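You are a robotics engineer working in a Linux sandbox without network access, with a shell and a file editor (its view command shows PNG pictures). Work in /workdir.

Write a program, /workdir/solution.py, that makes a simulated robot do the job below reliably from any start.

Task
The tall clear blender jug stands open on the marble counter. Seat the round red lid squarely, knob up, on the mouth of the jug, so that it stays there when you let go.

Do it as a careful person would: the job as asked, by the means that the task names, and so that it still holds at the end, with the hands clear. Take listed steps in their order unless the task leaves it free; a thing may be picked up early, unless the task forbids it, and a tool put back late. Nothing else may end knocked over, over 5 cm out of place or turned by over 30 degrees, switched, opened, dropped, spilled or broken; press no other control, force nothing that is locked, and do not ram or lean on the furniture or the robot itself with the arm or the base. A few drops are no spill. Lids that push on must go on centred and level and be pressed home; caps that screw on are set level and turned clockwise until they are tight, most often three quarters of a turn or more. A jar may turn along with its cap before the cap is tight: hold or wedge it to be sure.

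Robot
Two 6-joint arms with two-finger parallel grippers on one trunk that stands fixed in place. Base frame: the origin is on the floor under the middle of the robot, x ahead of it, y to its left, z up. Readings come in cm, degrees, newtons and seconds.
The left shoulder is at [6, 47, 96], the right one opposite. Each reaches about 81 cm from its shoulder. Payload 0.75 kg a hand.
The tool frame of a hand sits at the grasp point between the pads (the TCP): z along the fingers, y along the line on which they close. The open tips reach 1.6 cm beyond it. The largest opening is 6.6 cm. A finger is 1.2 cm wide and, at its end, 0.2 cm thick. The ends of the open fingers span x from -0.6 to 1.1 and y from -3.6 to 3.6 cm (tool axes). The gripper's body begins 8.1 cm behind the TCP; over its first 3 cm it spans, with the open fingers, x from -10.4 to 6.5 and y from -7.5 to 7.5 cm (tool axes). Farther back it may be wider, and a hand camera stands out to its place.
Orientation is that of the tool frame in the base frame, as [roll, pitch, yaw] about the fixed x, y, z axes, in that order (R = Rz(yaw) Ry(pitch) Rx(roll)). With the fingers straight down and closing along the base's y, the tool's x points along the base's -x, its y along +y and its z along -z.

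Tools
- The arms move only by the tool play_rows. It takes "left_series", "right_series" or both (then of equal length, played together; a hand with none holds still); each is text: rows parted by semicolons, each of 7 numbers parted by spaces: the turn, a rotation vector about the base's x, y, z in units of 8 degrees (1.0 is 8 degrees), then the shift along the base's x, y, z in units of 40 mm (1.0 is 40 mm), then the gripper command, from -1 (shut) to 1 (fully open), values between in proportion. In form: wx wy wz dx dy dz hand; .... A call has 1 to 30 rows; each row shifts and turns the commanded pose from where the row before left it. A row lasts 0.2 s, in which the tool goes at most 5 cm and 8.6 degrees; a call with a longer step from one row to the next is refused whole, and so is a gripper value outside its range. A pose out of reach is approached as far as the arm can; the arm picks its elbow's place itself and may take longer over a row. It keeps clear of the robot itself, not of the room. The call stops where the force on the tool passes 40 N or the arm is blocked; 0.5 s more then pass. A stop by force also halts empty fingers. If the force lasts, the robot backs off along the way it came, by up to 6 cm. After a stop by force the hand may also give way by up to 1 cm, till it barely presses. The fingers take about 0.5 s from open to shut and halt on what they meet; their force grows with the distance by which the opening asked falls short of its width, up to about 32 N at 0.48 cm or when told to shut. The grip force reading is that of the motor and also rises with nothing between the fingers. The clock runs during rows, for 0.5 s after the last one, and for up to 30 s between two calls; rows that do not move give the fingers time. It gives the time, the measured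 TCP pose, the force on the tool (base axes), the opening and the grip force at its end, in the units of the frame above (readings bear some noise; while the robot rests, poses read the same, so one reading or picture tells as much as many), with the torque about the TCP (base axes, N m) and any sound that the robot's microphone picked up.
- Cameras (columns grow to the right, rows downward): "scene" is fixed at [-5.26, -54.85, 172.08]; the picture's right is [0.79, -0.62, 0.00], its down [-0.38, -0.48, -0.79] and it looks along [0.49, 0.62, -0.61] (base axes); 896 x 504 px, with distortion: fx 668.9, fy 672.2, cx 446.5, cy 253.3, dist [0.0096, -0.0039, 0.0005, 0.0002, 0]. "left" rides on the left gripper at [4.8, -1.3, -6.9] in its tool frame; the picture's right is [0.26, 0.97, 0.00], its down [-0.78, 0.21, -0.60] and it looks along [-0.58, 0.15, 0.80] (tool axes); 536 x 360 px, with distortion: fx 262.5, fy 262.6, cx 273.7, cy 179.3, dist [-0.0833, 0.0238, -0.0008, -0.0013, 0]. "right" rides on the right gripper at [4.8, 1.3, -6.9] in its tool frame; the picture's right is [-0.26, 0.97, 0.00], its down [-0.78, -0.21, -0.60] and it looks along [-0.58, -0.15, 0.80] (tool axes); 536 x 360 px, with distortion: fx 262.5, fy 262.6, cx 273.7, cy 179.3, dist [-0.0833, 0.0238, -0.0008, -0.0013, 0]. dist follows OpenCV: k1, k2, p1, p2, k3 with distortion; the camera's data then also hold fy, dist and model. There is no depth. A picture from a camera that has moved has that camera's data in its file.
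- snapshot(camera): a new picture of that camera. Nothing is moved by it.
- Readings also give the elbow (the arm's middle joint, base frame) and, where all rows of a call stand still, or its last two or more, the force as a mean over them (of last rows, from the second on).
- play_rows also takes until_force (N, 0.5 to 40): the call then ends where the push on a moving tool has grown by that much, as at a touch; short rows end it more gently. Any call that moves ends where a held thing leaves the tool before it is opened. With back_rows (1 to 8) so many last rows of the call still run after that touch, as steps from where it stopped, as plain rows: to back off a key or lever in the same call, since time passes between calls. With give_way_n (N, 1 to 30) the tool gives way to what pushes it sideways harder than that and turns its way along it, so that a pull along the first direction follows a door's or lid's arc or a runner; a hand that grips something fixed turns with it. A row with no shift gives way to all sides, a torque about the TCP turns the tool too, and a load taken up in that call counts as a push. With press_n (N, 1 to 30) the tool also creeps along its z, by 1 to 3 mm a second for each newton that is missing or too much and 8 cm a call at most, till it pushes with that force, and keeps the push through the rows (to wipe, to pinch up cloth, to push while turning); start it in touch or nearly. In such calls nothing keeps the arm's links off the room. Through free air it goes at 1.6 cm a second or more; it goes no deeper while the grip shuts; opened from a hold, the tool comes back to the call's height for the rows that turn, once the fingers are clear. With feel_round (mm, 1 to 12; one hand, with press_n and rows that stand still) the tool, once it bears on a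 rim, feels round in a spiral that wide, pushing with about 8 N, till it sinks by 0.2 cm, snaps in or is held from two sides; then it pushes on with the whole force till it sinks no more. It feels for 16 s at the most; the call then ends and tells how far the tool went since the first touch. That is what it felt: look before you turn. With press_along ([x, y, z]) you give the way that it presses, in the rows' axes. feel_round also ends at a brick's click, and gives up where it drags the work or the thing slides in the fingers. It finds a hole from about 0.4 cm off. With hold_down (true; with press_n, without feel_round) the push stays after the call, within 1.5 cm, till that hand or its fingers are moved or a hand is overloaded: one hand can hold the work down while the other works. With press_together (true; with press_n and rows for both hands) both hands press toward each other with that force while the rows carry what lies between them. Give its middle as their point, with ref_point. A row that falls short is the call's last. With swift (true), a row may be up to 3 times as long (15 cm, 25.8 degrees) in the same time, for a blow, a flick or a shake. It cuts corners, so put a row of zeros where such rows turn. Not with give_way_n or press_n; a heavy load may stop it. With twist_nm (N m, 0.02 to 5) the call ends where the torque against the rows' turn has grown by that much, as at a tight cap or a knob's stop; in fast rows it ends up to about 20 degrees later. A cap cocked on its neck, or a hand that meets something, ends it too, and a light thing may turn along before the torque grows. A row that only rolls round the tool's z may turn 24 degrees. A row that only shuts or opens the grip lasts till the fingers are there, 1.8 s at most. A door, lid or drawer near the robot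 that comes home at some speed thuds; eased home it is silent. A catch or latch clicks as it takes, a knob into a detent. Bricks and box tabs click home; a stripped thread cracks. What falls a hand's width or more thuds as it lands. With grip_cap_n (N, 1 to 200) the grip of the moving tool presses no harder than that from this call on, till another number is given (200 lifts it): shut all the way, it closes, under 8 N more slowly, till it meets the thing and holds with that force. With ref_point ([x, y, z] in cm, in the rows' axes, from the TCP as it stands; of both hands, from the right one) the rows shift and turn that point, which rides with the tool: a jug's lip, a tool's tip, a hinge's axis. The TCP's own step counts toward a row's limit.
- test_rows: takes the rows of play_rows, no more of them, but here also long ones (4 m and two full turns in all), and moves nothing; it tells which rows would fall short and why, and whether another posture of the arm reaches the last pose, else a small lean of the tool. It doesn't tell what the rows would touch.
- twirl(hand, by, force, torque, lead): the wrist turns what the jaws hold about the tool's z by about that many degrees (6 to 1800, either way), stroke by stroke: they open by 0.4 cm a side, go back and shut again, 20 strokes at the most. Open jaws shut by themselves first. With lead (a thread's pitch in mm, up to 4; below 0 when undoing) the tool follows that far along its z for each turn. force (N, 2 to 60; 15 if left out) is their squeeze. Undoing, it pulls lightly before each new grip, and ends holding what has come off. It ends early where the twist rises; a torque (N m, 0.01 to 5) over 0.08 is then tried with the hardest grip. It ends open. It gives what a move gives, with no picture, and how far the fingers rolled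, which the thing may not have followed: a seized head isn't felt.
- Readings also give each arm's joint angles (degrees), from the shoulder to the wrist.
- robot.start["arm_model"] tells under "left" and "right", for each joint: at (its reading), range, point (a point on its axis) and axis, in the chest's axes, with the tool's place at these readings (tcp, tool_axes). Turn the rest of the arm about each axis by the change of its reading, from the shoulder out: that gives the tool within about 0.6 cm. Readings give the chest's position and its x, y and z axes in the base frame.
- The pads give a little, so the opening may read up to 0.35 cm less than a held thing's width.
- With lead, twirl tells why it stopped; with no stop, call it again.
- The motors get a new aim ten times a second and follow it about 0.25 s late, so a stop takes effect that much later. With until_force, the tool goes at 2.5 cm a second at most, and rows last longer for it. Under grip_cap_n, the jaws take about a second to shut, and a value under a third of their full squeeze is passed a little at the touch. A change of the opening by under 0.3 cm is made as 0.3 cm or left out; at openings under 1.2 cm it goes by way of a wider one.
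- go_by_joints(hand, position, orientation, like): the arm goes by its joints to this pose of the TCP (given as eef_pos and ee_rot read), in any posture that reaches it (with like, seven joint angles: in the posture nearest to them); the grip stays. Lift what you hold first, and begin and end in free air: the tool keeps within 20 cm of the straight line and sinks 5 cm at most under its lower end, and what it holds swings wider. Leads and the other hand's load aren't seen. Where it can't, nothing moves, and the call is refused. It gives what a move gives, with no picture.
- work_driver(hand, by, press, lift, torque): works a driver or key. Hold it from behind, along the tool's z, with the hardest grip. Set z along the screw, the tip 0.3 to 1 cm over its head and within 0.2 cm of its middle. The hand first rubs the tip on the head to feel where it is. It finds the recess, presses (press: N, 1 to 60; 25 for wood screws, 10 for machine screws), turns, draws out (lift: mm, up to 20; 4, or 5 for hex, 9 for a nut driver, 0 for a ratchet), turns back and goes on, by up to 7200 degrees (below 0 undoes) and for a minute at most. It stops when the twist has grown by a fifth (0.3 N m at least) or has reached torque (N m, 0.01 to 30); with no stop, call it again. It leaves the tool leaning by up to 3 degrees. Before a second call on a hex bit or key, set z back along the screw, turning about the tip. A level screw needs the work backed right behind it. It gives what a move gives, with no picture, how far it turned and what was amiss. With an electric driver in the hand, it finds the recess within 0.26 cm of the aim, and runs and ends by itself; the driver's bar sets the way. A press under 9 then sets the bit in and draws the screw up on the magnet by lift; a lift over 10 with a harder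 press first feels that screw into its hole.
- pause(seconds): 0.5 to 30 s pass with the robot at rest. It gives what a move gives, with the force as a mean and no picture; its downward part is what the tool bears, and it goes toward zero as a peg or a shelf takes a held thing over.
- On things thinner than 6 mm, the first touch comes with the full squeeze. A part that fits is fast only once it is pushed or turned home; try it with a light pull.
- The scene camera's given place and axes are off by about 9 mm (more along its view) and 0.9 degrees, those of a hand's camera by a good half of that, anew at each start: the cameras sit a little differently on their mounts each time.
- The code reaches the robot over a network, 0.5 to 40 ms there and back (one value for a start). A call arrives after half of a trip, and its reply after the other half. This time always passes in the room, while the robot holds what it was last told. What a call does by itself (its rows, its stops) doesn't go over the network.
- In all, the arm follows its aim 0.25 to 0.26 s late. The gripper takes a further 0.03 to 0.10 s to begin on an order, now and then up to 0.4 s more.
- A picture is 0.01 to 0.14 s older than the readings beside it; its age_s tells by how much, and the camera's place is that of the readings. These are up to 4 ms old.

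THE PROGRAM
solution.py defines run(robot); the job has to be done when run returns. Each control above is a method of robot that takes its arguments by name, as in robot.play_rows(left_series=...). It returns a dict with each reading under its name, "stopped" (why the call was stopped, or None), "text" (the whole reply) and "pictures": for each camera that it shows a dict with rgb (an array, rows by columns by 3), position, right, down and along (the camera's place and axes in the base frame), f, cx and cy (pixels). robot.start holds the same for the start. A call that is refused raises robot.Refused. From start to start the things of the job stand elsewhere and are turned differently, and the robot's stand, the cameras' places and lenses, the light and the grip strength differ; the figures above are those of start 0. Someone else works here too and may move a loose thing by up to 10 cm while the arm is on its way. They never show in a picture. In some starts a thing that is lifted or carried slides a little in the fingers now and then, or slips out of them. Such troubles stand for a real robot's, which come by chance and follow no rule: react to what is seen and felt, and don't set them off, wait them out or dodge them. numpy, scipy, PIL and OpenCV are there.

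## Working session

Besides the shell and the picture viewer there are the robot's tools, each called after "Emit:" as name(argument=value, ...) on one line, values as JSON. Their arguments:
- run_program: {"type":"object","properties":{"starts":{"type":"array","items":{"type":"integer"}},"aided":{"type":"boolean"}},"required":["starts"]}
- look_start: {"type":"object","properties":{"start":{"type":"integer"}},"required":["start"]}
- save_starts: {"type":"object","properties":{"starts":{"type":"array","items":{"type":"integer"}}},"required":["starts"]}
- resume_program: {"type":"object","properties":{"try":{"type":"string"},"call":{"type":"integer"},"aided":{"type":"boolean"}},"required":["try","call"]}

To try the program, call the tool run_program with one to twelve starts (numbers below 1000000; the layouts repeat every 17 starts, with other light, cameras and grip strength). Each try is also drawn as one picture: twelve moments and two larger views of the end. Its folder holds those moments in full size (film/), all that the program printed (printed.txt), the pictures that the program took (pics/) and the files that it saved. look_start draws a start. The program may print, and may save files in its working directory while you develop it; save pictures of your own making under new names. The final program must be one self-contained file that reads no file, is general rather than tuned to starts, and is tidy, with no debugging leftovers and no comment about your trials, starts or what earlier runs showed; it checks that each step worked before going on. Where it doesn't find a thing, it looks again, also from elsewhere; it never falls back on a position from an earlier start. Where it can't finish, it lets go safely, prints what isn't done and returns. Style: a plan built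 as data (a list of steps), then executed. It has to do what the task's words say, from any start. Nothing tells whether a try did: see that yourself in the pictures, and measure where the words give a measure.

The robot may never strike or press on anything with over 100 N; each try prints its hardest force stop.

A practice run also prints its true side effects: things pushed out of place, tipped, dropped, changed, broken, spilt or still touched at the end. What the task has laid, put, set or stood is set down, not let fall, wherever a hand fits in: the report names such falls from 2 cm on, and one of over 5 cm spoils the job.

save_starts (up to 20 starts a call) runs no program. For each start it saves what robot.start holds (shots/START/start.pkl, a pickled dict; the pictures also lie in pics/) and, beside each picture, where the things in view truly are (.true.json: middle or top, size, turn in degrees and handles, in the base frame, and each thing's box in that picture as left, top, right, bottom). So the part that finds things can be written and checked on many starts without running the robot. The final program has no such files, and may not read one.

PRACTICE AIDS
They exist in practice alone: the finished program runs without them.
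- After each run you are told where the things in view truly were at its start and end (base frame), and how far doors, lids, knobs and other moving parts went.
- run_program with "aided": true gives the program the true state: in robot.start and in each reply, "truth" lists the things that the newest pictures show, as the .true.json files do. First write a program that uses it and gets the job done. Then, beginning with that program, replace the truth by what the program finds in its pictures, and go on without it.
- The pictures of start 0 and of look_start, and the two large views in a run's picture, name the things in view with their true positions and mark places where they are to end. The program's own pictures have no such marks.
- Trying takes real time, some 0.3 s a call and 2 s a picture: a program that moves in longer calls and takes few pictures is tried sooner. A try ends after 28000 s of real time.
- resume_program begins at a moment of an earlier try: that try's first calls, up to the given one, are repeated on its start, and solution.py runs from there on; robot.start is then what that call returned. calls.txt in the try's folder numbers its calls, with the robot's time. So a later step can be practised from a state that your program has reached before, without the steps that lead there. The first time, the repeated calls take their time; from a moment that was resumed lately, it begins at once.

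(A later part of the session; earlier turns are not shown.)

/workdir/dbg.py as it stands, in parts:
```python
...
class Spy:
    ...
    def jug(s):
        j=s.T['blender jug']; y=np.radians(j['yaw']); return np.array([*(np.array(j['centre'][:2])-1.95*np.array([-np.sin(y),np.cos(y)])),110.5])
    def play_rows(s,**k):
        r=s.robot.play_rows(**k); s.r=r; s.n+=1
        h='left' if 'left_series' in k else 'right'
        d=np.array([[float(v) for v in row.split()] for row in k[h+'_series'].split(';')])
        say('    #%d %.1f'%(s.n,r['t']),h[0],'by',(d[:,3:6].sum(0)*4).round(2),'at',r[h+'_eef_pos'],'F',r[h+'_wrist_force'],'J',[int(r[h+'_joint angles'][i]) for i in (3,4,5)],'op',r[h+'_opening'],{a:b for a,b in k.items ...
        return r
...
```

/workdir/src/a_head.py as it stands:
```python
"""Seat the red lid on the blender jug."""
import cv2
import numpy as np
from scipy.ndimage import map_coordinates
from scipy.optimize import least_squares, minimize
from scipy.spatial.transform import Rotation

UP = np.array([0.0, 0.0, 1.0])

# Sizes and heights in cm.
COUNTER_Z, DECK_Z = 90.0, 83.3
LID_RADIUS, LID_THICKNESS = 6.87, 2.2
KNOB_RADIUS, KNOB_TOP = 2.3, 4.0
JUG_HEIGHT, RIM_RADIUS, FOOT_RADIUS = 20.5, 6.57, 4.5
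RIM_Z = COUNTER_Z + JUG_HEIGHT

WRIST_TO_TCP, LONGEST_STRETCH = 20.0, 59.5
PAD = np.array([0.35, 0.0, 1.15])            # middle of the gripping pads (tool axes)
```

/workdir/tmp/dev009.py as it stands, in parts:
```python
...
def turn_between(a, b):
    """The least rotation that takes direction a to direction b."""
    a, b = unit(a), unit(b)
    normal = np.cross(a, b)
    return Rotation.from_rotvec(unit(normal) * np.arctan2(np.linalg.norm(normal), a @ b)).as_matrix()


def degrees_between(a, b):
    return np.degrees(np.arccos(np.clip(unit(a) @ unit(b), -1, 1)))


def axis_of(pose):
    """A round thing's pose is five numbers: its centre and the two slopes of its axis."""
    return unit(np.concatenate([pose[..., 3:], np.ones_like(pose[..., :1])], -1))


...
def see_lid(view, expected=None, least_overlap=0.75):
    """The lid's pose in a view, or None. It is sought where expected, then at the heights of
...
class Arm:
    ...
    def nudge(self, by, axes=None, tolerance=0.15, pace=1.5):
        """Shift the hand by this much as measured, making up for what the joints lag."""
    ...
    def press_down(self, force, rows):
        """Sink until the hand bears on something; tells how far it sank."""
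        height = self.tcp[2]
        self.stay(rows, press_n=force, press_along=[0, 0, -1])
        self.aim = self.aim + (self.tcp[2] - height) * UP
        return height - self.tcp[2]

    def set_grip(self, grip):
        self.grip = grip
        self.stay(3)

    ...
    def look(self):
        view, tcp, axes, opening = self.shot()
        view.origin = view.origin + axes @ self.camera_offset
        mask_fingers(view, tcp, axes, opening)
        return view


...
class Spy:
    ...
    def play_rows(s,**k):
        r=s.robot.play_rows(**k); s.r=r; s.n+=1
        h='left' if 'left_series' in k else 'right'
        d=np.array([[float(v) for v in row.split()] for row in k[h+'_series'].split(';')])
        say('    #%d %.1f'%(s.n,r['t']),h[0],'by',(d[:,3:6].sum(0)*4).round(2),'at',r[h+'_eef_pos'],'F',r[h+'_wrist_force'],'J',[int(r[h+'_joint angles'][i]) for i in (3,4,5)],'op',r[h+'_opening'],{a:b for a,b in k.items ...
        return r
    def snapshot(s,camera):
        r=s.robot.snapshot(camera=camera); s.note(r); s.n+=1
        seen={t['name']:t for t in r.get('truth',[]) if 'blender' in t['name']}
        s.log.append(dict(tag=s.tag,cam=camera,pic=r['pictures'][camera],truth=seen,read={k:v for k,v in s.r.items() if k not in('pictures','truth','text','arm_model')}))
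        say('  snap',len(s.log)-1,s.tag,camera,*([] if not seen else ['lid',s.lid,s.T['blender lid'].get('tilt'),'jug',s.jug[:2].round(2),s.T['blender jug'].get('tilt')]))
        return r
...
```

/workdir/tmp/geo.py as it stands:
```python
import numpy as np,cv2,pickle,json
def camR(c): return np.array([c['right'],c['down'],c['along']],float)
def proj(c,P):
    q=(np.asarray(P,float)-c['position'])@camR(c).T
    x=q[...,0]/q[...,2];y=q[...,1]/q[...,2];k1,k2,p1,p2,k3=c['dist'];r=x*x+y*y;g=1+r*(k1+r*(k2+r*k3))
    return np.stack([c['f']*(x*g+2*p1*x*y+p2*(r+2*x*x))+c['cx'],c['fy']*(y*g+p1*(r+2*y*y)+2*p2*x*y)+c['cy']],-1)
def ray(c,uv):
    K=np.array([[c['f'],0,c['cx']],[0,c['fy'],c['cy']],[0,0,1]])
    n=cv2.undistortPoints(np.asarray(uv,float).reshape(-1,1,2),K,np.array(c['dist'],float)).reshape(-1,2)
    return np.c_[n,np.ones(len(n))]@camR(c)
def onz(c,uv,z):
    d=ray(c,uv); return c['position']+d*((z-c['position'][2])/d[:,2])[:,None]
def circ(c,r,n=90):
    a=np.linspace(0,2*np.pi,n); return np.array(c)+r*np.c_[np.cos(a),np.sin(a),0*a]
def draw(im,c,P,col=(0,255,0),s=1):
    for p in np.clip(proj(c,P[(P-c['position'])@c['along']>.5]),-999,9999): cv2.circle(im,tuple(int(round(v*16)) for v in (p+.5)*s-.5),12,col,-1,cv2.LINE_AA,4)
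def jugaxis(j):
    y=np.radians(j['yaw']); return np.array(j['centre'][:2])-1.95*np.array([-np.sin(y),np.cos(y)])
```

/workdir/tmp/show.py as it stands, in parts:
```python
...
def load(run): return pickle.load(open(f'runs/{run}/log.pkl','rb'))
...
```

Emit:
resume_program(try="009_start3", call=141, aided=true)

```text
start 3: the program ran to its end; ended at 135 s after 14 calls; force stops 1, the hardest at 40 N; side effects: none; picture: runs/010_start3/film.png
truly, at the start (base frame, cm): blender lid middle [49.5, -14.4, 92.0], turned -151.0 degrees; blender jug middle [52.9, 3.0, 100.3], turned -90.0 degrees; wine bottle middle [50.5, -49.5, 106.3], turned -90.0 degrees; kitchen roll middle [50.0, -37.0, 102.7], turned -90.0 degrees; wine cooler middle [50.5, -49.5, 99.5], turned -90.0 degrees; kitchen roll stand middle [50.0, -37.0, 106.7], turned -90.0 degrees; pale green towel middle [50.3, 41.5, 90.7], its own corners [[41.8, 63.2, 90.7], [41.8, 19.8, 90.7], [58.8, 19.9, 90.7], [58.7, 63.1, 90.7]], 100% lying open; white tray middle [50.3, 42.5, 91.3], turned -90.0 degrees; mini oven door middle [63.3, 41.2, 106.1], turned to 0.0 degrees (shut 0.0, open 80.0); air fryer heat dial middle [64.7, -39.5, 114.0], turned to 0.0 degrees (shut 0.0, open 270.0); sandwich press switch middle [66.0, 30.0, 119.1], turned to -0.0 degrees (shut 0.0, open 20.0); water box tap button middle [40.4, 80.5, 95.7], slid to -0.0 (shut 0.0, open 0.4); microwave start key middle [62.6, -24.8, 106.5], slid to -0.0 (shut 0.0, open 0.3); water box middle [50.0, 80.5, 104.5], turned -90.0 degrees; microwave stop key middle [62.6, -24.8, 102.5], slid to -0.0 (shut 0.0, open 0.3); mini oven heat dial middle [62.2, 20.7, 111.0], turned to 0.0 degrees (shut 0.0, open 250.0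)
truly, at the end (base frame, cm): blender lid middle [50.9, 2.9, 112.5], turned -75.0 degrees; blender jug middle [52.9, 2.9, 100.3], turned -91.0 degrees; mini oven heat dial middle [62.2, 20.7, 111.0], turned to 0.0 degrees (shut 0.0, open 250.0); microwave door middle [64.0, -4.1, 103.6], turned to 0.0 degrees (shut 0.0, open 92.0); mini oven mode dial middle [62.2, 20.7, 104.0], turned to 0.0 degrees (shut 0.0, open 120.0); mini oven timer middle [62.2, 20.7, 97.0], turned to 0.0 degrees (shut 0.0, open 240.0); sandwich press switch middle [66.0, 30.0, 119.1], turned to -0.0 degrees (shut 0.0, open 20.0); microwave start key middle [62.6, -24.8, 106.5], slid to -0.0 (shut 0.0, open 0.3); microwave stop key middle [62.6, -24.8, 102.5], slid to -0.0 (shut 0.0, open 0.3); round baking tray middle [79.0, -14.0, 117.8], turned -90.0 degrees; kitchen roll middle [50.0, -37.0, 102.7], turned -90.0 degrees; microwave time dial middle [62.2, -24.8, 95.8], turned to 0.0 degrees (shut 0.0, open 300.0); jar of coarse salt middle [87.0, 6.0, 120.6], turned -90.0 degrees; lid of the jar of coarse salt middle [87.0, 6.0, 124.9], turned -90.0 degrees; kitchen roll stand middle [50.0, -37.0, 106.7], turned -90.0 degrees; microwave middle [79.5, -8.0, 103.0], turned -90.0 degrees
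truly, parts that move: mini oven door turns from 0 (shut) to 80 (open) degrees: 0 at the start, 0 to 0 on the way, 0 at the end; air fryer heat dial turns from 0 (shut) to 270 (open) degrees: 0 at the start, 0 to 0 on the way, 0 at the end; sandwich press switch turns from 0 (shut) to 20 (open) degrees: -0 at the start, -0 to -0 on the way, -0 at the end; water box tap button slides from 0 (shut) to 4 (open) mm: -0 at the start, -0 to -0 on the way, -0 at the end; microwave start key slides from 0 (shut) to 3 (open) mm: -0 at the start, -0 to -0 on the way, -0 at the end; microwave stop key slides from 0 (shut) to 3 (open) mm: -0 at the start, -0 to -0 on the way, -0 at the end; mini oven heat dial turns from 0 (shut) to 250 (open) degrees: 0 at the start, 0 to 0 on the way, 0 at the end; mini oven mode dial turns from 0 (shut) to 120 (open) degrees: 0 at the start, 0 to 0 on the way, 0 at the end
1.5 [50.15, 3.37, 116.63] [20.5, -20.6, 15.4] None [50.9, 3.1, 112.7] 0 [110.6, 114.8] [52.9, 3.0, 100.3] -91.0 0 []
t: 123.6 | left_eef_pos: [50.15, 3.37, 116.63] | left_ee_rot: [-171.2, 45.5, 142.2] | left_wrist_force: [20.5, -20.6, 15.4] | left_mean force: [22.56, -21.97, 17.72] | left_moment: [0.4, 0.17, 0.05] | left_openin
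5 [49.99, 3.6, 116.65] [20.7, -19.1, 19.5] None [50.8, 3.2, 112.7] 1 [110.6, 114.8] [52.8, 3.0, 100.3] -91.0 1 []
t: 126.2 | left_eef_pos: [49.99, 3.6, 116.65] | left_ee_rot: [-170.9, 46.6, 142.6] | left_wrist_force: [20.7, -19.1, 19.5] | left_mean force: [20.81, -19.88, 18.68] | left_moment: [0.4, 0.18, 0.04] | left_opening
10 [49.79, 3.79, 116.66] [18.1, -16.6, 23.5] None [50.6, 3.3, 112.7] 1 [110.5, 114.9] [52.7, 3.1, 100.4] -91.0 1 []
t: 128.7 | left_eef_pos: [49.79, 3.79, 116.66] | left_ee_rot: [-170.6, 48.5, 142.8] | left_wrist_force: [18.1, -16.6, 23.5] | left_mean force: [18.52, -17.73, 21.48] | left_moment: [0.45, 0.17, 0.02] | left_openi
16 [49.55, 4.01, 116.59] [15.3, -13.9, 28.8] None [50.4, 3.4, 112.7] 2 [110.3, 115.1] [52.7, 3.1, 100.4] -91.0 2 []
t: 131.2 | left_eef_pos: [49.55, 4.01, 116.59] | left_ee_rot: [-170.4, 51.0, 142.8] | left_wrist_force: [15.3, -13.9, 28.8] | left_mean force: [15.62, -15.33, 26.49] | left_moment: [0.46, 0.05, 0.02] | left_openi
25 [49.42, 4.15, 116.57] [-14.0, 11.6, -13.3] stopped in row 4 (left hand): the force on the tool passed its limit at 40 N (the readings are from after the stop); the commanded pose is now the measured one [50.3, 3.4, 112.7] 2 [110.4, 115.0] [52.6, 3.1, 100.5] -91.0 2 ['heard']
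t: 132.5 | left_eef_pos: [49.42, 4.15, 116.57] | left_ee_rot: [-170.1, 52.0, 143.1] | left_wrist_force: [-14.0, 11.6, -13.3] | left_mean force: [15.2, -15.1, 31.17] | left_moment: [-0.2, -0.43, 0.09] | left_openi
open [49.41, 4.16, 116.61] [-11.9, 10.8, -11.1] None [50.9, 3.0, 112.6] 0 [110.5, 114.6] [52.9, 2.9, 100.3] -91.0 0 []
up [49.29, 4.17, 119.95] [-18.9, 17.0, -17.8] None [50.9, 2.9, 112.5] 0 [110.5, 114.5] [52.9, 2.9, 100.3] -91.0 0 []
```

```bash
cd /workdir && cat > solution.py <<'E'
def run(robot):
    def tell(tag, r):
        t = {x['name']: x for x in robot.snapshot(camera='right')['truth']}
        l, j = t['blender lid'], t['blender jug']
        print(tag, r['left_eef_pos'], r['left_wrist_force'], bool(r['stopped']), l['centre'], l['tilt'], l['foot_top_z'], j['centre'], j['yaw'], j['tilt'], r.get('heard'))
    for n in (1.5, 5, 10, 16, 25):
        r = robot.play_rows(left_series=';'.join(['0 0 0 0 0 0 -1'] * 10), press_n=n, press_along=[0, 0, -1])
        tell(n, r)
    print(r['text'][-500:])
E
grep -il heard runs/*/printed.txt runs/*/calls.txt runs/*/trace.txt
```

```text
runs/010_start3/printed.txt
```

Emit:
resume_program(try="009_start3", call=141, aided=true)

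```text
start 3: the program ran to its end; ended at 132 s after 10 calls; force stops 1, the hardest at 40 N; side effects: blender lid is still touched; picture: runs/011_start3/film.png
truly, at the start (base frame, cm): blender lid middle [49.5, -14.4, 92.0], turned -151.0 degrees; blender jug middle [52.9, 3.0, 100.3], turned -90.0 degrees; wine bottle middle [50.5, -49.5, 106.3], turned -90.0 degrees; kitchen roll middle [50.0, -37.0, 102.7], turned -90.0 degrees; wine cooler middle [50.5, -49.5, 99.5], turned -90.0 degrees; kitchen roll stand middle [50.0, -37.0, 106.7], turned -90.0 degrees; pale green towel middle [50.3, 41.5, 90.7], its own corners [[41.8, 63.2, 90.7], [41.8, 19.8, 90.7], [58.8, 19.9, 90.7], [58.7, 63.1, 90.7]], 100% lying open; white tray middle [50.3, 42.5, 91.3], turned -90.0 degrees; mini oven door middle [63.3, 41.2, 106.1], turned to 0.0 degrees (shut 0.0, open 80.0); air fryer heat dial middle [64.7, -39.5, 114.0], turned to 0.0 degrees (shut 0.0, open 270.0); sandwich press switch middle [66.0, 30.0, 119.1], turned to -0.0 degrees (shut 0.0, open 20.0); water box tap button middle [40.4, 80.5, 95.7], slid to -0.0 (shut 0.0, open 0.4); microwave start key middle [62.6, -24.8, 106.5], slid to -0.0 (shut 0.0, open 0.3); water box middle [50.0, 80.5, 104.5], turned -90.0 degrees; microwave stop key middle [62.6, -24.8, 102.5], slid to -0.0 (shut 0.0, open 0.3); mini oven heat dial middle [62.2, 20.7, 111.0], turned to 0.0 degrees (shut 0.0, open 250.0)
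truly, at the end (base frame, cm): blender lid middle [50.3, 3.4, 112.7], turned -75.0 degrees; blender jug middle [52.6, 3.1, 100.5], turned -91.0 degrees; microwave door middle [64.0, -4.1, 103.6], turned to 0.0 degrees (shut 0.0, open 92.0); mini oven heat dial middle [62.2, 20.7, 111.0], turned to 0.0 degrees (shut 0.0, open 250.0); mini oven timer middle [62.2, 20.7, 97.0], turned to 0.0 degrees (shut 0.0, open 240.0); sandwich press switch middle [66.0, 30.0, 119.1], turned to -0.0 degrees (shut 0.0, open 20.0); microwave start key middle [62.6, -24.8, 106.5], slid to -0.0 (shut 0.0, open 0.3); microwave stop key middle [62.6, -24.8, 102.5], slid to -0.0 (shut 0.0, open 0.3); round baking tray middle [79.0, -14.0, 117.8], turned -90.0 degrees; kitchen roll middle [50.0, -37.0, 102.7], turned -90.0 degrees; microwave time dial middle [62.2, -24.8, 95.8], turned to 0.0 degrees (shut 0.0, open 300.0); jar of coarse salt middle [87.0, 6.0, 120.6], turned -90.0 degrees; kitchen roll stand middle [50.0, -37.0, 106.7], turned -90.0 degrees; lid of the jar of coarse salt middle [87.0, 6.0, 124.9], turned -90.0 degrees; microwave middle [79.5, -8.0, 103.0], turned -90.0 degrees; mini oven door middle [63.3, 41.2, 106.1], turned to 0.0 degrees (shut 0.0, open 80.0)
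truly, parts that move: mini oven door turns from 0 (shut) to 80 (open) degrees: 0 at the start, 0 to 0 on the way, 0 at the end; air fryer heat dial turns from 0 (shut) to 270 (open) degrees: 0 at the start, 0 to 0 on the way, 0 at the end; sandwich press switch turns from 0 (shut) to 20 (open) degrees: -0 at the start, -0 to -0 on the way, -0 at the end; water box tap button slides from 0 (shut) to 4 (open) mm: -0 at the start, -0 to -0 on the way, -0 at the end; microwave start key slides from 0 (shut) to 3 (open) mm: -0 at the start, -0 to -0 on the way, -0 at the end; microwave stop key slides from 0 (shut) to 3 (open) mm: -0 at the start, -0 to -0 on the way, -0 at the end; mini oven heat dial turns from 0 (shut) to 250 (open) degrees: 0 at the start, 0 to 0 on the way, 0 at the end; microwave door turns from 0 (shut) to 92 (open) degrees: 0 at the start, 0 to 0 on the way, 0 at the end
1.5 [50.15, 3.37, 116.63] [20.5, -20.6, 15.4] False [50.9, 3.1, 112.7] 0 [110.6, 114.8] [52.9, 3.0, 100.3] -91.0 0 None
5 [49.98, 3.58, 116.66] [20.4, -19.0, 19.3] False [50.8, 3.2, 112.7] 1 [110.6, 114.8] [52.8, 3.0, 100.3] -91.0 1 None
10 [49.78, 3.78, 116.63] [18.4, -17.0, 23.8] False [50.6, 3.3, 112.7] 1 [110.5, 114.9] [52.7, 3.1, 100.4] -91.0 1 None
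16 [49.55, 4.03, 116.6] [15.0, -14.9, 28.9] False [50.4, 3.4, 112.7] 2 [110.3, 115.1] [52.6, 3.1, 100.4] -91.0 2 None
25 [49.43, 4.15, 116.57] [-16.1, 13.2, -14.5] True [50.3, 3.4, 112.7] 2 [110.3, 115.0] [52.6, 3.1, 100.5] -91.0 2 snap

right_grasp_force: 0.0
right_joint angles: [50.9, 1.6, 0.0, 75.4, -2.2, 59.6, 3.0]
right_elbow: [10.29, -41.7, 125.82]
left joints allow a turn about the tool's z of: [170.0, -170.0]
chest position: [-0.0, -0.01, 95.99]
chest axes: [[1.0, 0.0, -0.0001], [0.0, 1.0, 0.0], [0.0001, 0.0, 1.0]]
heard: snap
stops so far: 1, the hardest at 40 N
stopped in row 4 (left hand): the force on the tool passed its limit at 40 N (the readings are from after the stop); the commanded pose is now the measured one
```

View /workdir/runs/010_start3/film.png

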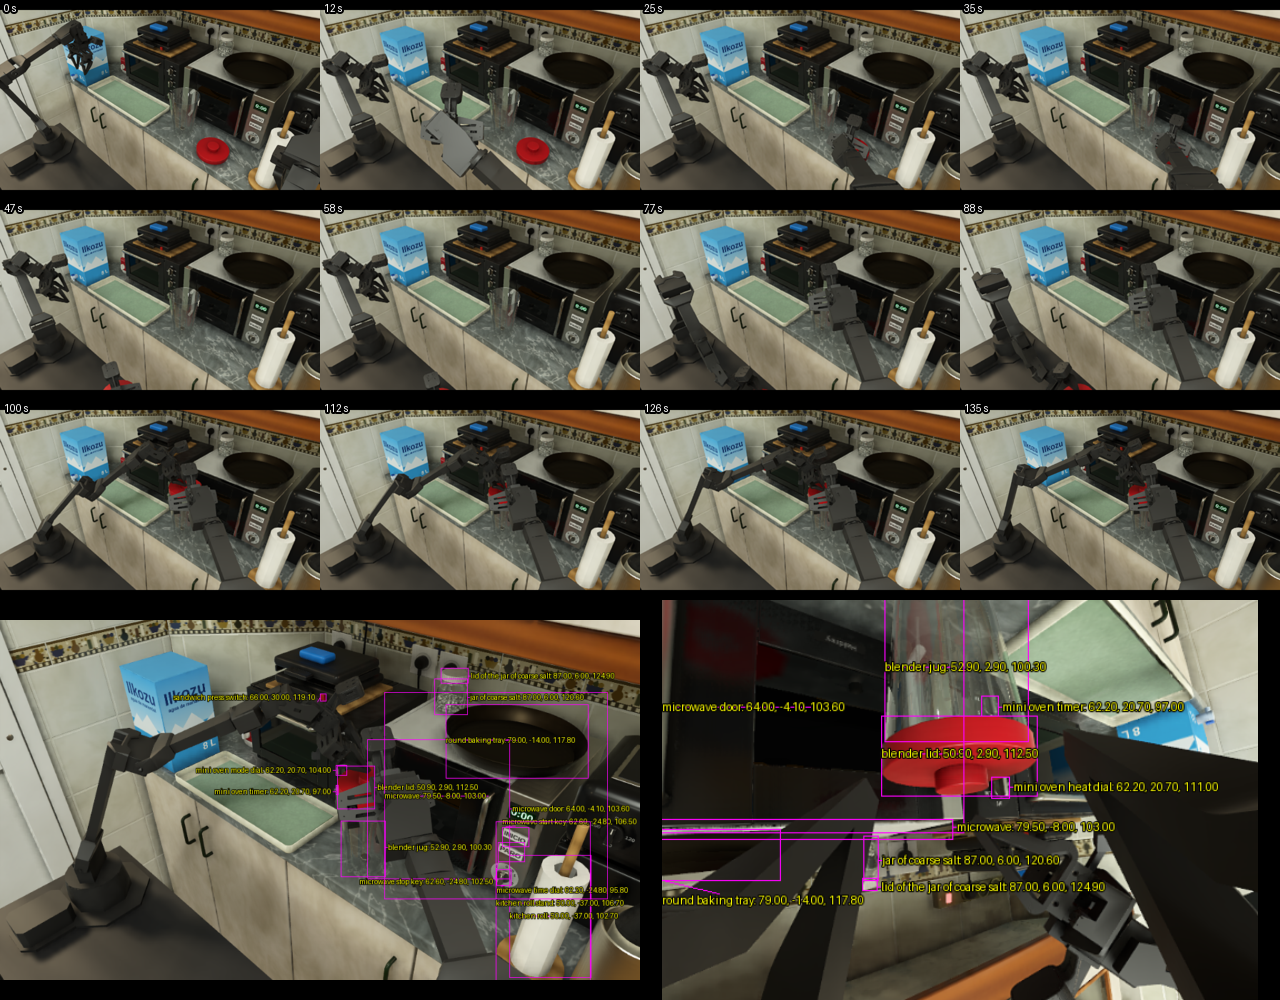

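```bash
cd /workdir && python3 - <<'E'
import pickle
for r in ('009_start3','009_start9'):
    L=pickle.load(open(f'runs/{r}/log.pkl','rb'))
    print(r,[(i,e['tag'],e['read'].get('heard')) for i,e in enumerate(L) if e['read'].get('heard')])
E
sed -n '/snap 35/,$p' runs/009_start9/trace.txt | cut -c1-150
```

```text
009_start3 []
009_start9 []
  snap 35 gap right lid [ 47.5  16.6 116.5] 5 jug [47.46 16.54] 0
    #119 106.8 l by [-0.04 -0.06 -2.  ] at [47.13, 16.54, 116.56] F [16.0, -11.5, 10.0] J [75, 3, 56] op 4.65  
    #120 107.5 l by [-0.09  0.    0.38] at [47.04, 16.49, 116.53] F [4.6, -2.9, -5.0] J [76, 3, 56] op 4.65  
    #121 108.2 l by [-0.04  0.03  0.4 ] at [46.94, 16.54, 117.01] F [-1.1, 1.6, -10.3] J [75, 3, 57] op 4.65  
    #122 108.9 l by [0.02 0.   0.11] at [46.95, 16.54, 117.32] F [-2.5, 2.6, -10.2] J [74, 3, 57] op 4.65  
  snap 36 gap right lid [ 47.4  16.5 114.6] 5 jug [47.46 16.54] 0
    #124 109.7 l by [ 0.06  0.04 -1.1 ] at [47.05, 16.47, 116.46] F [16.8, -12.1, 8.7] J [76, 3, 56] op 4.65  
    #125 110.4 l by [-0.02  0.06 -0.14] at [47.02, 16.48, 116.23] F [16.2, -12.0, 8.5] J [76, 3, 55] op 4.65  
  snap 37 gap right lid [ 47.5  16.5 113.5] 5 jug [47.46 16.54] 0
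    #127 111.1 l by [-0.03  0.02 -0.28] at [46.94, 16.55, 115.96] F [15.4, -12.2, 9.8] J [77, 3, 55] op 4.65  
  snap 38 gap right lid [ 47.5  16.6 113.3] 5 jug [47.46 16.54] 0
  snap 39 gap scene lid [ 47.5  16.6 113.3] 5 jug [47.46 16.54] 0
    #130 112.6 l by [0. 0. 0.] at [46.81, 16.64, 115.75] F [15.4, -9.4, 11.5] J [79, 3, 53] op 4.65 {'press_n': 1.5, 'press_along': [0, 0, -1]} 
sank 0.20999999999999375
  snap 40 touch right lid [ 47.4  16.6 113.1] 5 jug [47.46 16.54] 0
    #132 114.2 l by [0. 0. 0.] at [46.76, 16.68, 115.71] F [14.2, -10.7, 10.1] J [80, 3, 53] op 4.65 {'press_n': 1.5, 'press_along': [0, 0, -1]} 
sank 0.04000000000000625
  snap 41 touch right lid [ 47.3  16.7 113. ] 4 jug [47.46 16.54] 0
  snap 42 touch left lid [ 47.3  16.7 113. ] 4 jug [47.46 16.54] 0
touch op 4.65 miss [ 0.02  0.01 -0.02] in hand [ 2.45 -0.03  3.36] [-44.    0.9]
    #135 115.5 l by [0. 0. 0.] at [46.66, 16.71, 115.62] F [2.9, -3.1, -1.2] J [80, 4, 53] op 6.61  
  snap 43 end right lid [ 47.2  16.6 112.5] 0 jug [47.46 16.54] 0
    #137 116.7 l by [0. 0. 4.] at [46.34, 17.09, 120.23] F [-12.0, 9.3, -14.3] J [71, 3, 60] op 6.61  
  snap 44 end right lid [ 47.2  16.6 112.5] 0 jug [47.46 16.54] 0
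  snap 45 end left lid [ 47.2  16.6 112.5] 0 jug [47.46 16.54] 0
    #140 119.2 l by [-10.75   8.97   0.  ] at [36.02, 25.52, 120.2] F [8.8, -7.7, 8.4] J [96, 5, 60] op 6.61  
  snap 46 end right lid [ 47.2  16.6 112.5] 0 jug [47.46 16.54] 0
  snap 47 end left lid [ 47.2  16.6 112.5] 0 jug [47.46 16.54] 0
  snap 48 end scene lid [ 47.2  16.6 112.5] 0 jug [47.46 16.54] 0
```

```bash
cd /workdir && grep offset runs/009_start9/trace.txt; sed -i "s/r\['stopped'\] or '')/r['stopped'] or '',r.get('heard') or '')/" dbg.py && cat > x1.py <<'E'

def resume_arms(robot, offs):
    robot.start.setdefault('arm_model', {n: {'point': [0, np.array([6, 47 * s, 0])]} for n, s in (('left', 1), ('right', -1))})
    readings = dict(robot.start)
    L, R = Arm(robot, readings, 'left'), Arm(robot, readings, 'right')
    L.camera_offset, R.camera_offset = np.array(offs[0]), np.array(offs[1])
    return L, R

def run(robot):
    L, R = resume_arms(robot, (OFFL, OFFR))
    L.grip = -1
    def tell(tag):
        v = R.look(); l = robot.T['blender lid']; j = robot.T['blender jug']
        print(tag, 'off', (robot.lid - robot.jug).round(2), l['tilt'], l['foot_top_z'], 'jug', robot.jug[:2].round(2), j['tilt'], 'F', L.readings['left_wrist_force'], 'tcp', L.tcp, robot.r.get('heard'), 'STOP' if robot.r['stopped'] else '')
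        return v
    L.set_grip(1); v = tell('open')
    rest = see_lid(v, np.r_[robot.lid - 2 * UP, 0, 0])
    L.set_grip(-1); tell('shut')
    for d in (0.7, 0.45, 0.3, 0.2, 0.1, 0):
        L.nudge(1.5 * UP, tolerance=.4)
        for i in range(5):
            lid = see_lid(R.look(), rest)
            turn = turn_between(axis_of(lid), axis_of(rest))
            miss = robot.jug + [0, -d, 2.7] - robot.lid
            if np.linalg.norm(miss[:2]) < .11 and abs(miss[2]) < .3 and degrees_between(axis_of(lid), axis_of(rest)) < 1: break
            L.nudge(miss, turn @ L.aim_axes, tolerance=.1)
        tell('above %.2f' % d)
        for n in (2, 8, 15, 22):
            L.press_down(n, 6); tell('   press %d' % n)
            if robot.r.get('heard'): break
        if robot.r.get('heard'): break
    L.set_grip(1); tell('open'); L.nudge(3 * UP, tolerance=1); tell('up')
E
```

```text
right offset [0.01 0.09 0.78] [0.02 0.09 0.76]
left offset [-0.85  0.31  0.53] [-0.87  0.31  0.55]
```

```bash
cd /workdir && sed -i 's/(OFFL, OFFR)/([-0.85,0.31,0.53], [0.01,0.09,0.78])/' x1.py && cat src/a_head.py src/b_geom.py src/c_fingers.py src/d_lid.py src/f_arm.py x1.py dbg.py > solution.py && python3 -c "import solution" && rm -f trace.txt
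```

```text
(no output)
```

Emit:
resume_program(try="009_start9", call=132, aided=true)

```text
start 9: the program ran to its end; ended at 210 s after 142 calls; force stops 0; side effects: none; picture: runs/012_start9/film.png
truly, at the start (base frame, cm): blender lid middle [45.5, -10.0, 92.0], turned 130.0 degrees; blender jug middle [46.4, 14.9, 100.3], turned 147.0 degrees; wine bottle cap middle [45.5, -39.5, 121.1], turned -90.0 degrees; wine bottle middle [45.5, -39.5, 106.3], turned -90.0 degrees; wine cooler middle [45.5, -39.5, 99.5], turned -90.0 degrees; kitchen roll middle [45.0, -27.0, 102.7], turned -90.0 degrees; pale green towel middle [45.3, 51.5, 90.7], its own corners [[36.8, 73.2, 90.7], [36.8, 29.8, 90.7], [53.8, 29.9, 90.7], [53.7, 73.1, 90.7]], 100% lying open; white tray middle [45.3, 52.5, 91.3], turned -90.0 degrees; mini oven door middle [58.3, 51.2, 106.1], turned to 0.0 degrees (shut 0.0, open 80.0); air fryer timer middle [59.7, -39.5, 114.0], turned to 0.0 degrees (shut 0.0, open 240.0); mini oven heat dial middle [57.2, 30.7, 111.0], turned to 0.0 degrees (shut 0.0, open 250.0); kitchen roll stand middle [45.0, -27.0, 106.7], turned -90.0 degrees; mini oven mode dial middle [57.2, 30.7, 104.0], turned to 0.0 degrees (shut 0.0, open 120.0); air fryer heat dial middle [59.7, -29.5, 114.0], turned to 0.0 degrees (shut 0.0, open 270.0); mini oven timer middle [57.2, 30.7, 97.0], turned to 0.0 degrees (shut 0.0, open 240.0); air fryer basket middle [66.4, -34.5, 97.8], slid to 0.0 (shut 0.0, open 19.0)
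truly, at the end (base frame, cm): blender lid middle [47.4, 16.4, 112.5], turned -139.0 degrees; blender jug middle [46.4, 14.8, 100.3], turned 149.0 degrees; mini oven heat dial middle [57.2, 30.7, 111.0], turned to 0.0 degrees (shut 0.0, open 250.0); microwave door middle [59.0, 5.9, 103.6], turned to 0.0 degrees (shut 0.0, open 92.0); mini oven mode dial middle [57.2, 30.7, 104.0], turned to 0.0 degrees (shut 0.0, open 120.0); mini oven timer middle [57.2, 30.7, 97.0], turned to 0.0 degrees (shut 0.0, open 240.0); sandwich press switch middle [61.0, 40.0, 119.1], turned to -0.0 degrees (shut 0.0, open 20.0); microwave start key middle [57.6, -14.8, 106.5], slid to -0.0 (shut 0.0, open 0.3); microwave stop key middle [57.6, -14.8, 102.5], slid to -0.0 (shut 0.0, open 0.3); round baking tray middle [74.0, -4.0, 117.8], turned -90.0 degrees; kitchen roll middle [45.0, -27.0, 102.7], turned -90.0 degrees; microwave time dial middle [57.2, -14.8, 95.8], turned to 0.0 degrees (shut 0.0, open 300.0); mini oven door middle [58.3, 51.2, 106.1], turned to 0.0 degrees (shut 0.0, open 80.0); kitchen roll stand middle [45.0, -27.0, 106.7], turned -90.0 degrees; microwave middle [74.5, 2.0, 103.0], turned -90.0 degrees; sandwich press lid middle [70.0, 47.5, 124.1], turned to -0.0 degrees (shut 0.0, open 48.0)
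truly, parts that move: mini oven door turns from 0 (shut) to 80 (open) degrees: 0 at the start, 0 to 0 on the way, 0 at the end; air fryer timer turns from 0 (shut) to 240 (open) degrees: 0 at the start, 0 to 0 on the way, 0 at the end; mini oven heat dial turns from 0 (shut) to 250 (open) degrees: 0 at the start, 0 to 0 on the way, 0 at the end; mini oven mode dial turns from 0 (shut) to 120 (open) degrees: 0 at the start, 0 to 0 on the way, 0 at the end; air fryer heat dial turns from 0 (shut) to 270 (open) degrees: 0 at the start, 0 to 0 on the way, 0 at the end; mini oven timer turns from 0 (shut) to 240 (open) degrees: 0 at the start, 0 to 0 on the way, 0 at the end; air fryer basket slides from 0 (shut) to 190 (open) mm: 0 at the start, 0 to 0 on the way, 0 at the end; microwave start key slides from 0 (shut) to 3 (open) mm: -0 at the start, -0 to -0 on the way, -0 at the end
ff [-0.06 -0.54  2.  ] 0 [110.5, 114.5] jug [47.46 16.54] 0 F [11.6, -11.8, 15.0] tcp [ 46.68  15.98 115.6 ] None 
   press 15 off [-0.16 -0.44  2.1 ] 0 [110.5, 114.6] jug [47.46 16.54] 0 F [11.6, -9.6, 21.6] tcp [ 46.55  16.08 115.61] None 
   press 22 off [-0.16 -0.44  2.1 ] 0 [110.5, 114.6] jug [47.46 16.54] 0 F [12.9, -12.0, 31.8] tcp [ 46.46  16.09 115.56] None 
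above 0.30 off [-0.06 -0.24  2.8 ] 1 [111.1, 115.4] jug [47.46 16.54] 0 F [-0.8, 2.7, -10.3] tcp [ 46.75  16.2  116.32] None 
   press 2 off [ 0.04 -0.34  2.1 ] 0 [110.5, 114.7] jug [47.46 16.54] 0 F [15.8, -10.6, 9.6] tcp [ 46.83  16.14 115.63] None 
   press 8 off [-0.06 -0.34  2.  ] 0 [110.5, 114.6] jug [47.46 16.54] 0 F [13.1, -10.3, 15.1] tcp [ 46.68  16.21 115.59] None 
   press 15 off [-0.06 -0.34  2.1 ] 1 [110.5, 114.7] jug [47.36 16.64] 1 F [12.2, -9.1, 21.0] tcp [ 46.47  16.35 115.59] None 
   press 22 off [-0.06 -0.34  2.1 ] 1 [110.5, 114.6] jug [47.36 16.64] 1 F [13.3, -11.2, 31.9] tcp [ 46.4   16.37 115.55] None 
above 0.20 off [ 0.04 -0.24  2.7 ] 0 [111.2, 115.3] jug [47.46 16.54] 0 F [2.6, -3.3, 6.7] tcp [ 46.75  16.3  116.23] None 
   press 2 off [ 0.24 -0.34  2.  ] 0 [110.5, 114.5] jug [47.46 16.54] 0 F [9.5, -7.7, 15.0] tcp [ 46.93  16.22 115.54] None 
   press 8 off [ 0.24 -0.34  2.  ] 0 [110.5, 114.5] jug [47.46 16.54] 0 F [8.7, -7.1, 15.0] tcp [ 46.91  16.23 115.54] None 
   press 15 off [ 0.24 -0.34  2.  ] 0 [110.5, 114.5] jug [47.46 16.54] 0 F [11.2, -8.4, 22.4] tcp [ 46.82  16.26 115.52] None 
   press 22 off [ 0.24 -0.34  2.  ] 0 [110.5, 114.5] jug [47.46 16.54] 0 F [10.5, -8.8, 31.3] tcp [ 46.78  16.28 115.48] None 
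above 0.10 off [-0.03 -0.15  2.9 ] 1 [111.3, 115.4] jug [47.53 16.45] 0 F [11.2, -8.1, 8.2] tcp [ 46.67  16.29 116.37] None 
   press 2 off [ 0.1  -0.07  2.2 ] 0 [110.6, 114.7] jug [47.4  16.47] 0 F [10.6, -7.4, 7.9] tcp [ 46.65  16.38 115.68] None 
   press 8 off [-0.   -0.07  2.2 ] 0 [110.6, 114.7] jug [47.4  16.47] 0 F [11.7, -7.4, 14.5] tcp [ 46.55  16.46 115.64] None 
   press 15 off [-0.    0.03  2.2 ] 0 [110.6, 114.7] jug [47.4  16.47] 0 F [11.3, -9.8, 21.4] tcp [ 46.4   16.5  115.63] None 
   press 22 off [-0.    0.03  2.1 ] 0 [110.5, 114.6] jug [47.4  16.47] 0 F [13.0, -9.9, 29.8] tcp [ 46.37  16.51 115.49] snap 
open off [-0.   -0.07  2.  ] 0 [110.5, 114.5] jug [47.4  16.47] 0 F [-0.4, -0.6, -0.9] tcp [ 46.33  16.48 115.53] None 
up off [-0.   -0.07  2.  ] 0 [110.5, 114.5] jug [47.4  16.47] 0 F [-10.8, 9.3, -9.8] tcp [ 46.41  16.48 117.83] None
```

```bash
cd /workdir && head -12 runs/012_start9/printed.txt | cut -c1-150; python3 - <<'E'
import pickle,cv2,numpy as np
ims=[]
for r,i,box in (('009_start3',21,(170,0,370,170)),('009_start9',20,(170,0,370,170))):
    L=pickle.load(open(f'runs/{r}/log.pkl','rb'))
    e=L[i]; print(e['tag'],e['pic']['position'])
    im=e['pic']['rgb'][box[1]:box[3],box[0]:box[2],::-1]
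    im=(255*(im/255.)**0.6).astype(np.uint8)
    ims.append(cv2.resize(im,None,fx=4,fy=4,interpolation=cv2.INTER_CUBIC))
cv2.imwrite('tmp/m.png',np.hstack(ims))
E
```

```text
open off [-0.16  0.06  2.2 ] 0 [110.7, 114.7] jug [47.46 16.54] 0 F [2.3, -3.8, -1.6] tcp [ 46.66  16.7  115.63] None 
shut off [-0.16  0.16  2.2 ] 0 [110.7, 114.7] jug [47.46 16.54] 0 F [8.1, -6.0, 5.1] tcp [ 46.71  16.73 115.64] None 
above 0.70 off [-0.06 -0.64  2.8 ] 0 [111.2, 115.3] jug [47.46 16.54] 0 F [-12.5, 11.2, -11.6] tcp [ 46.81  15.88 116.33] None 
   press 2 off [ 0.14 -0.74  2.  ] 0 [110.5, 114.5] jug [47.46 16.54] 0 F [8.0, -5.7, 13.7] tcp [ 46.98  15.69 115.61] None 
   press 8 off [ 0.14 -0.74  2.  ] 0 [110.5, 114.5] jug [47.46 16.54] 0 F [9.7, -7.1, 16.4] tcp [ 46.97  15.7  115.61] None 
   press 15 off [ 0.14 -0.74  2.  ] 0 [110.5, 114.5] jug [47.46 16.54] 0 F [11.5, -9.1, 22.8] tcp [ 46.89  15.75 115.59] None 
   press 22 off [ 0.14 -0.74  2.  ] 0 [110.5, 114.5] jug [47.46 16.54] 0 F [11.1, -9.7, 32.1] tcp [ 46.82  15.78 115.55] None 
above 0.45 off [-0.06 -0.54  2.7 ] 0 [111.1, 115.2] jug [47.46 16.54] 0 F [0.1, -1.1, -4.2] tcp [ 46.74  15.94 116.23] None 
   press 2 off [-0.06 -0.54  2.  ] 0 [110.5, 114.5] jug [47.46 16.54] 0 F [13.2, -11.1, 11.8] tcp [ 46.76  15.93 115.6 ] None 
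   press 8 off [-0.06 -0.54  2.  ] 0 [110.5, 114.5] jug [47.46 16.54] 0 F [11.6, -11.8, 15.0] tcp [ 46.68  15.98 115.6 ] None 
   press 15 off [-0.16 -0.44  2.1 ] 0 [110.5, 114.6] jug [47.46 16.54] 0 F [11.6, -9.6, 21.6] tcp [ 46.55  16.08 115.61] None 
   press 22 off [-0.16 -0.44  2.1 ] 0 [110.5, 114.6] jug [47.46 16.54] 0 F [12.9, -12.0, 31.8] tcp [ 46.46  16.09 115.56] None 
jug [ 31.16 -14.22 119.9 ]
jug [ 30.76  -3.73 120.04]
```

View /workdir/tmp/m.png

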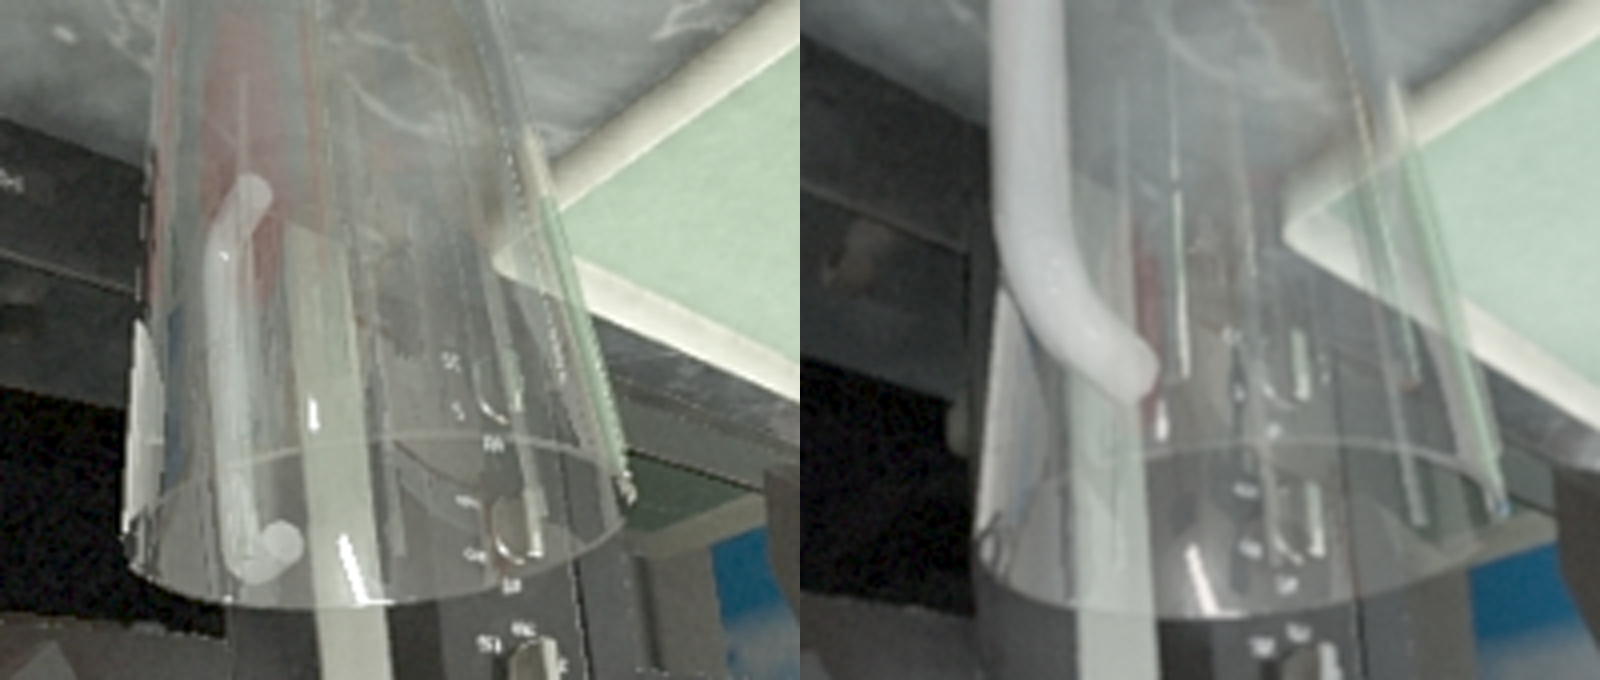

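```bash
cd /workdir && python3 - <<'E'
import pickle,cv2,numpy as np,sys
sys.path.insert(0,'tmp')
from geo import *
ims=[]
for r,i in (('009_start3',3),('009_start3',4),('009_start9',2),('009_start9',3),('009_start9',4)):
    L=pickle.load(open(f'runs/{r}/log.pkl','rb'))
    e=L[i]; c=e['pic']; j=jugaxis(e['truth']['blender jug'])
    u,v=np.ravel(proj(c,np.array([[*j,101.]])))[:2].astype(int)
    im=np.pad(c['rgb'],((100,100),(100,100),(0,0)))[v+100-85:v+100+75,u+100-70:u+100+60,::-1]
    im=(255*(im/255.)**0.7).astype(np.uint8)
    ims.append(cv2.resize(im,None,fx=2.6,fy=2.6,interpolation=cv2.INTER_CUBIC)); print(c['position'],j)
cv2.imwrite('tmp/m.png',np.hstack(ims))
E
```

```text
[  6.07  -2.16 122.12] [50.95  3.  ]
[  8.37  25.81 124.2 ] [50.95  3.  ]
[  6.64 -13.55 124.32] [47.46204612 16.53540761]
[  6.13  -2.34 122.17] [47.46204612 16.53540761]
[  8.58  25.88 124.26] [47.46204612 16.53540761]
```

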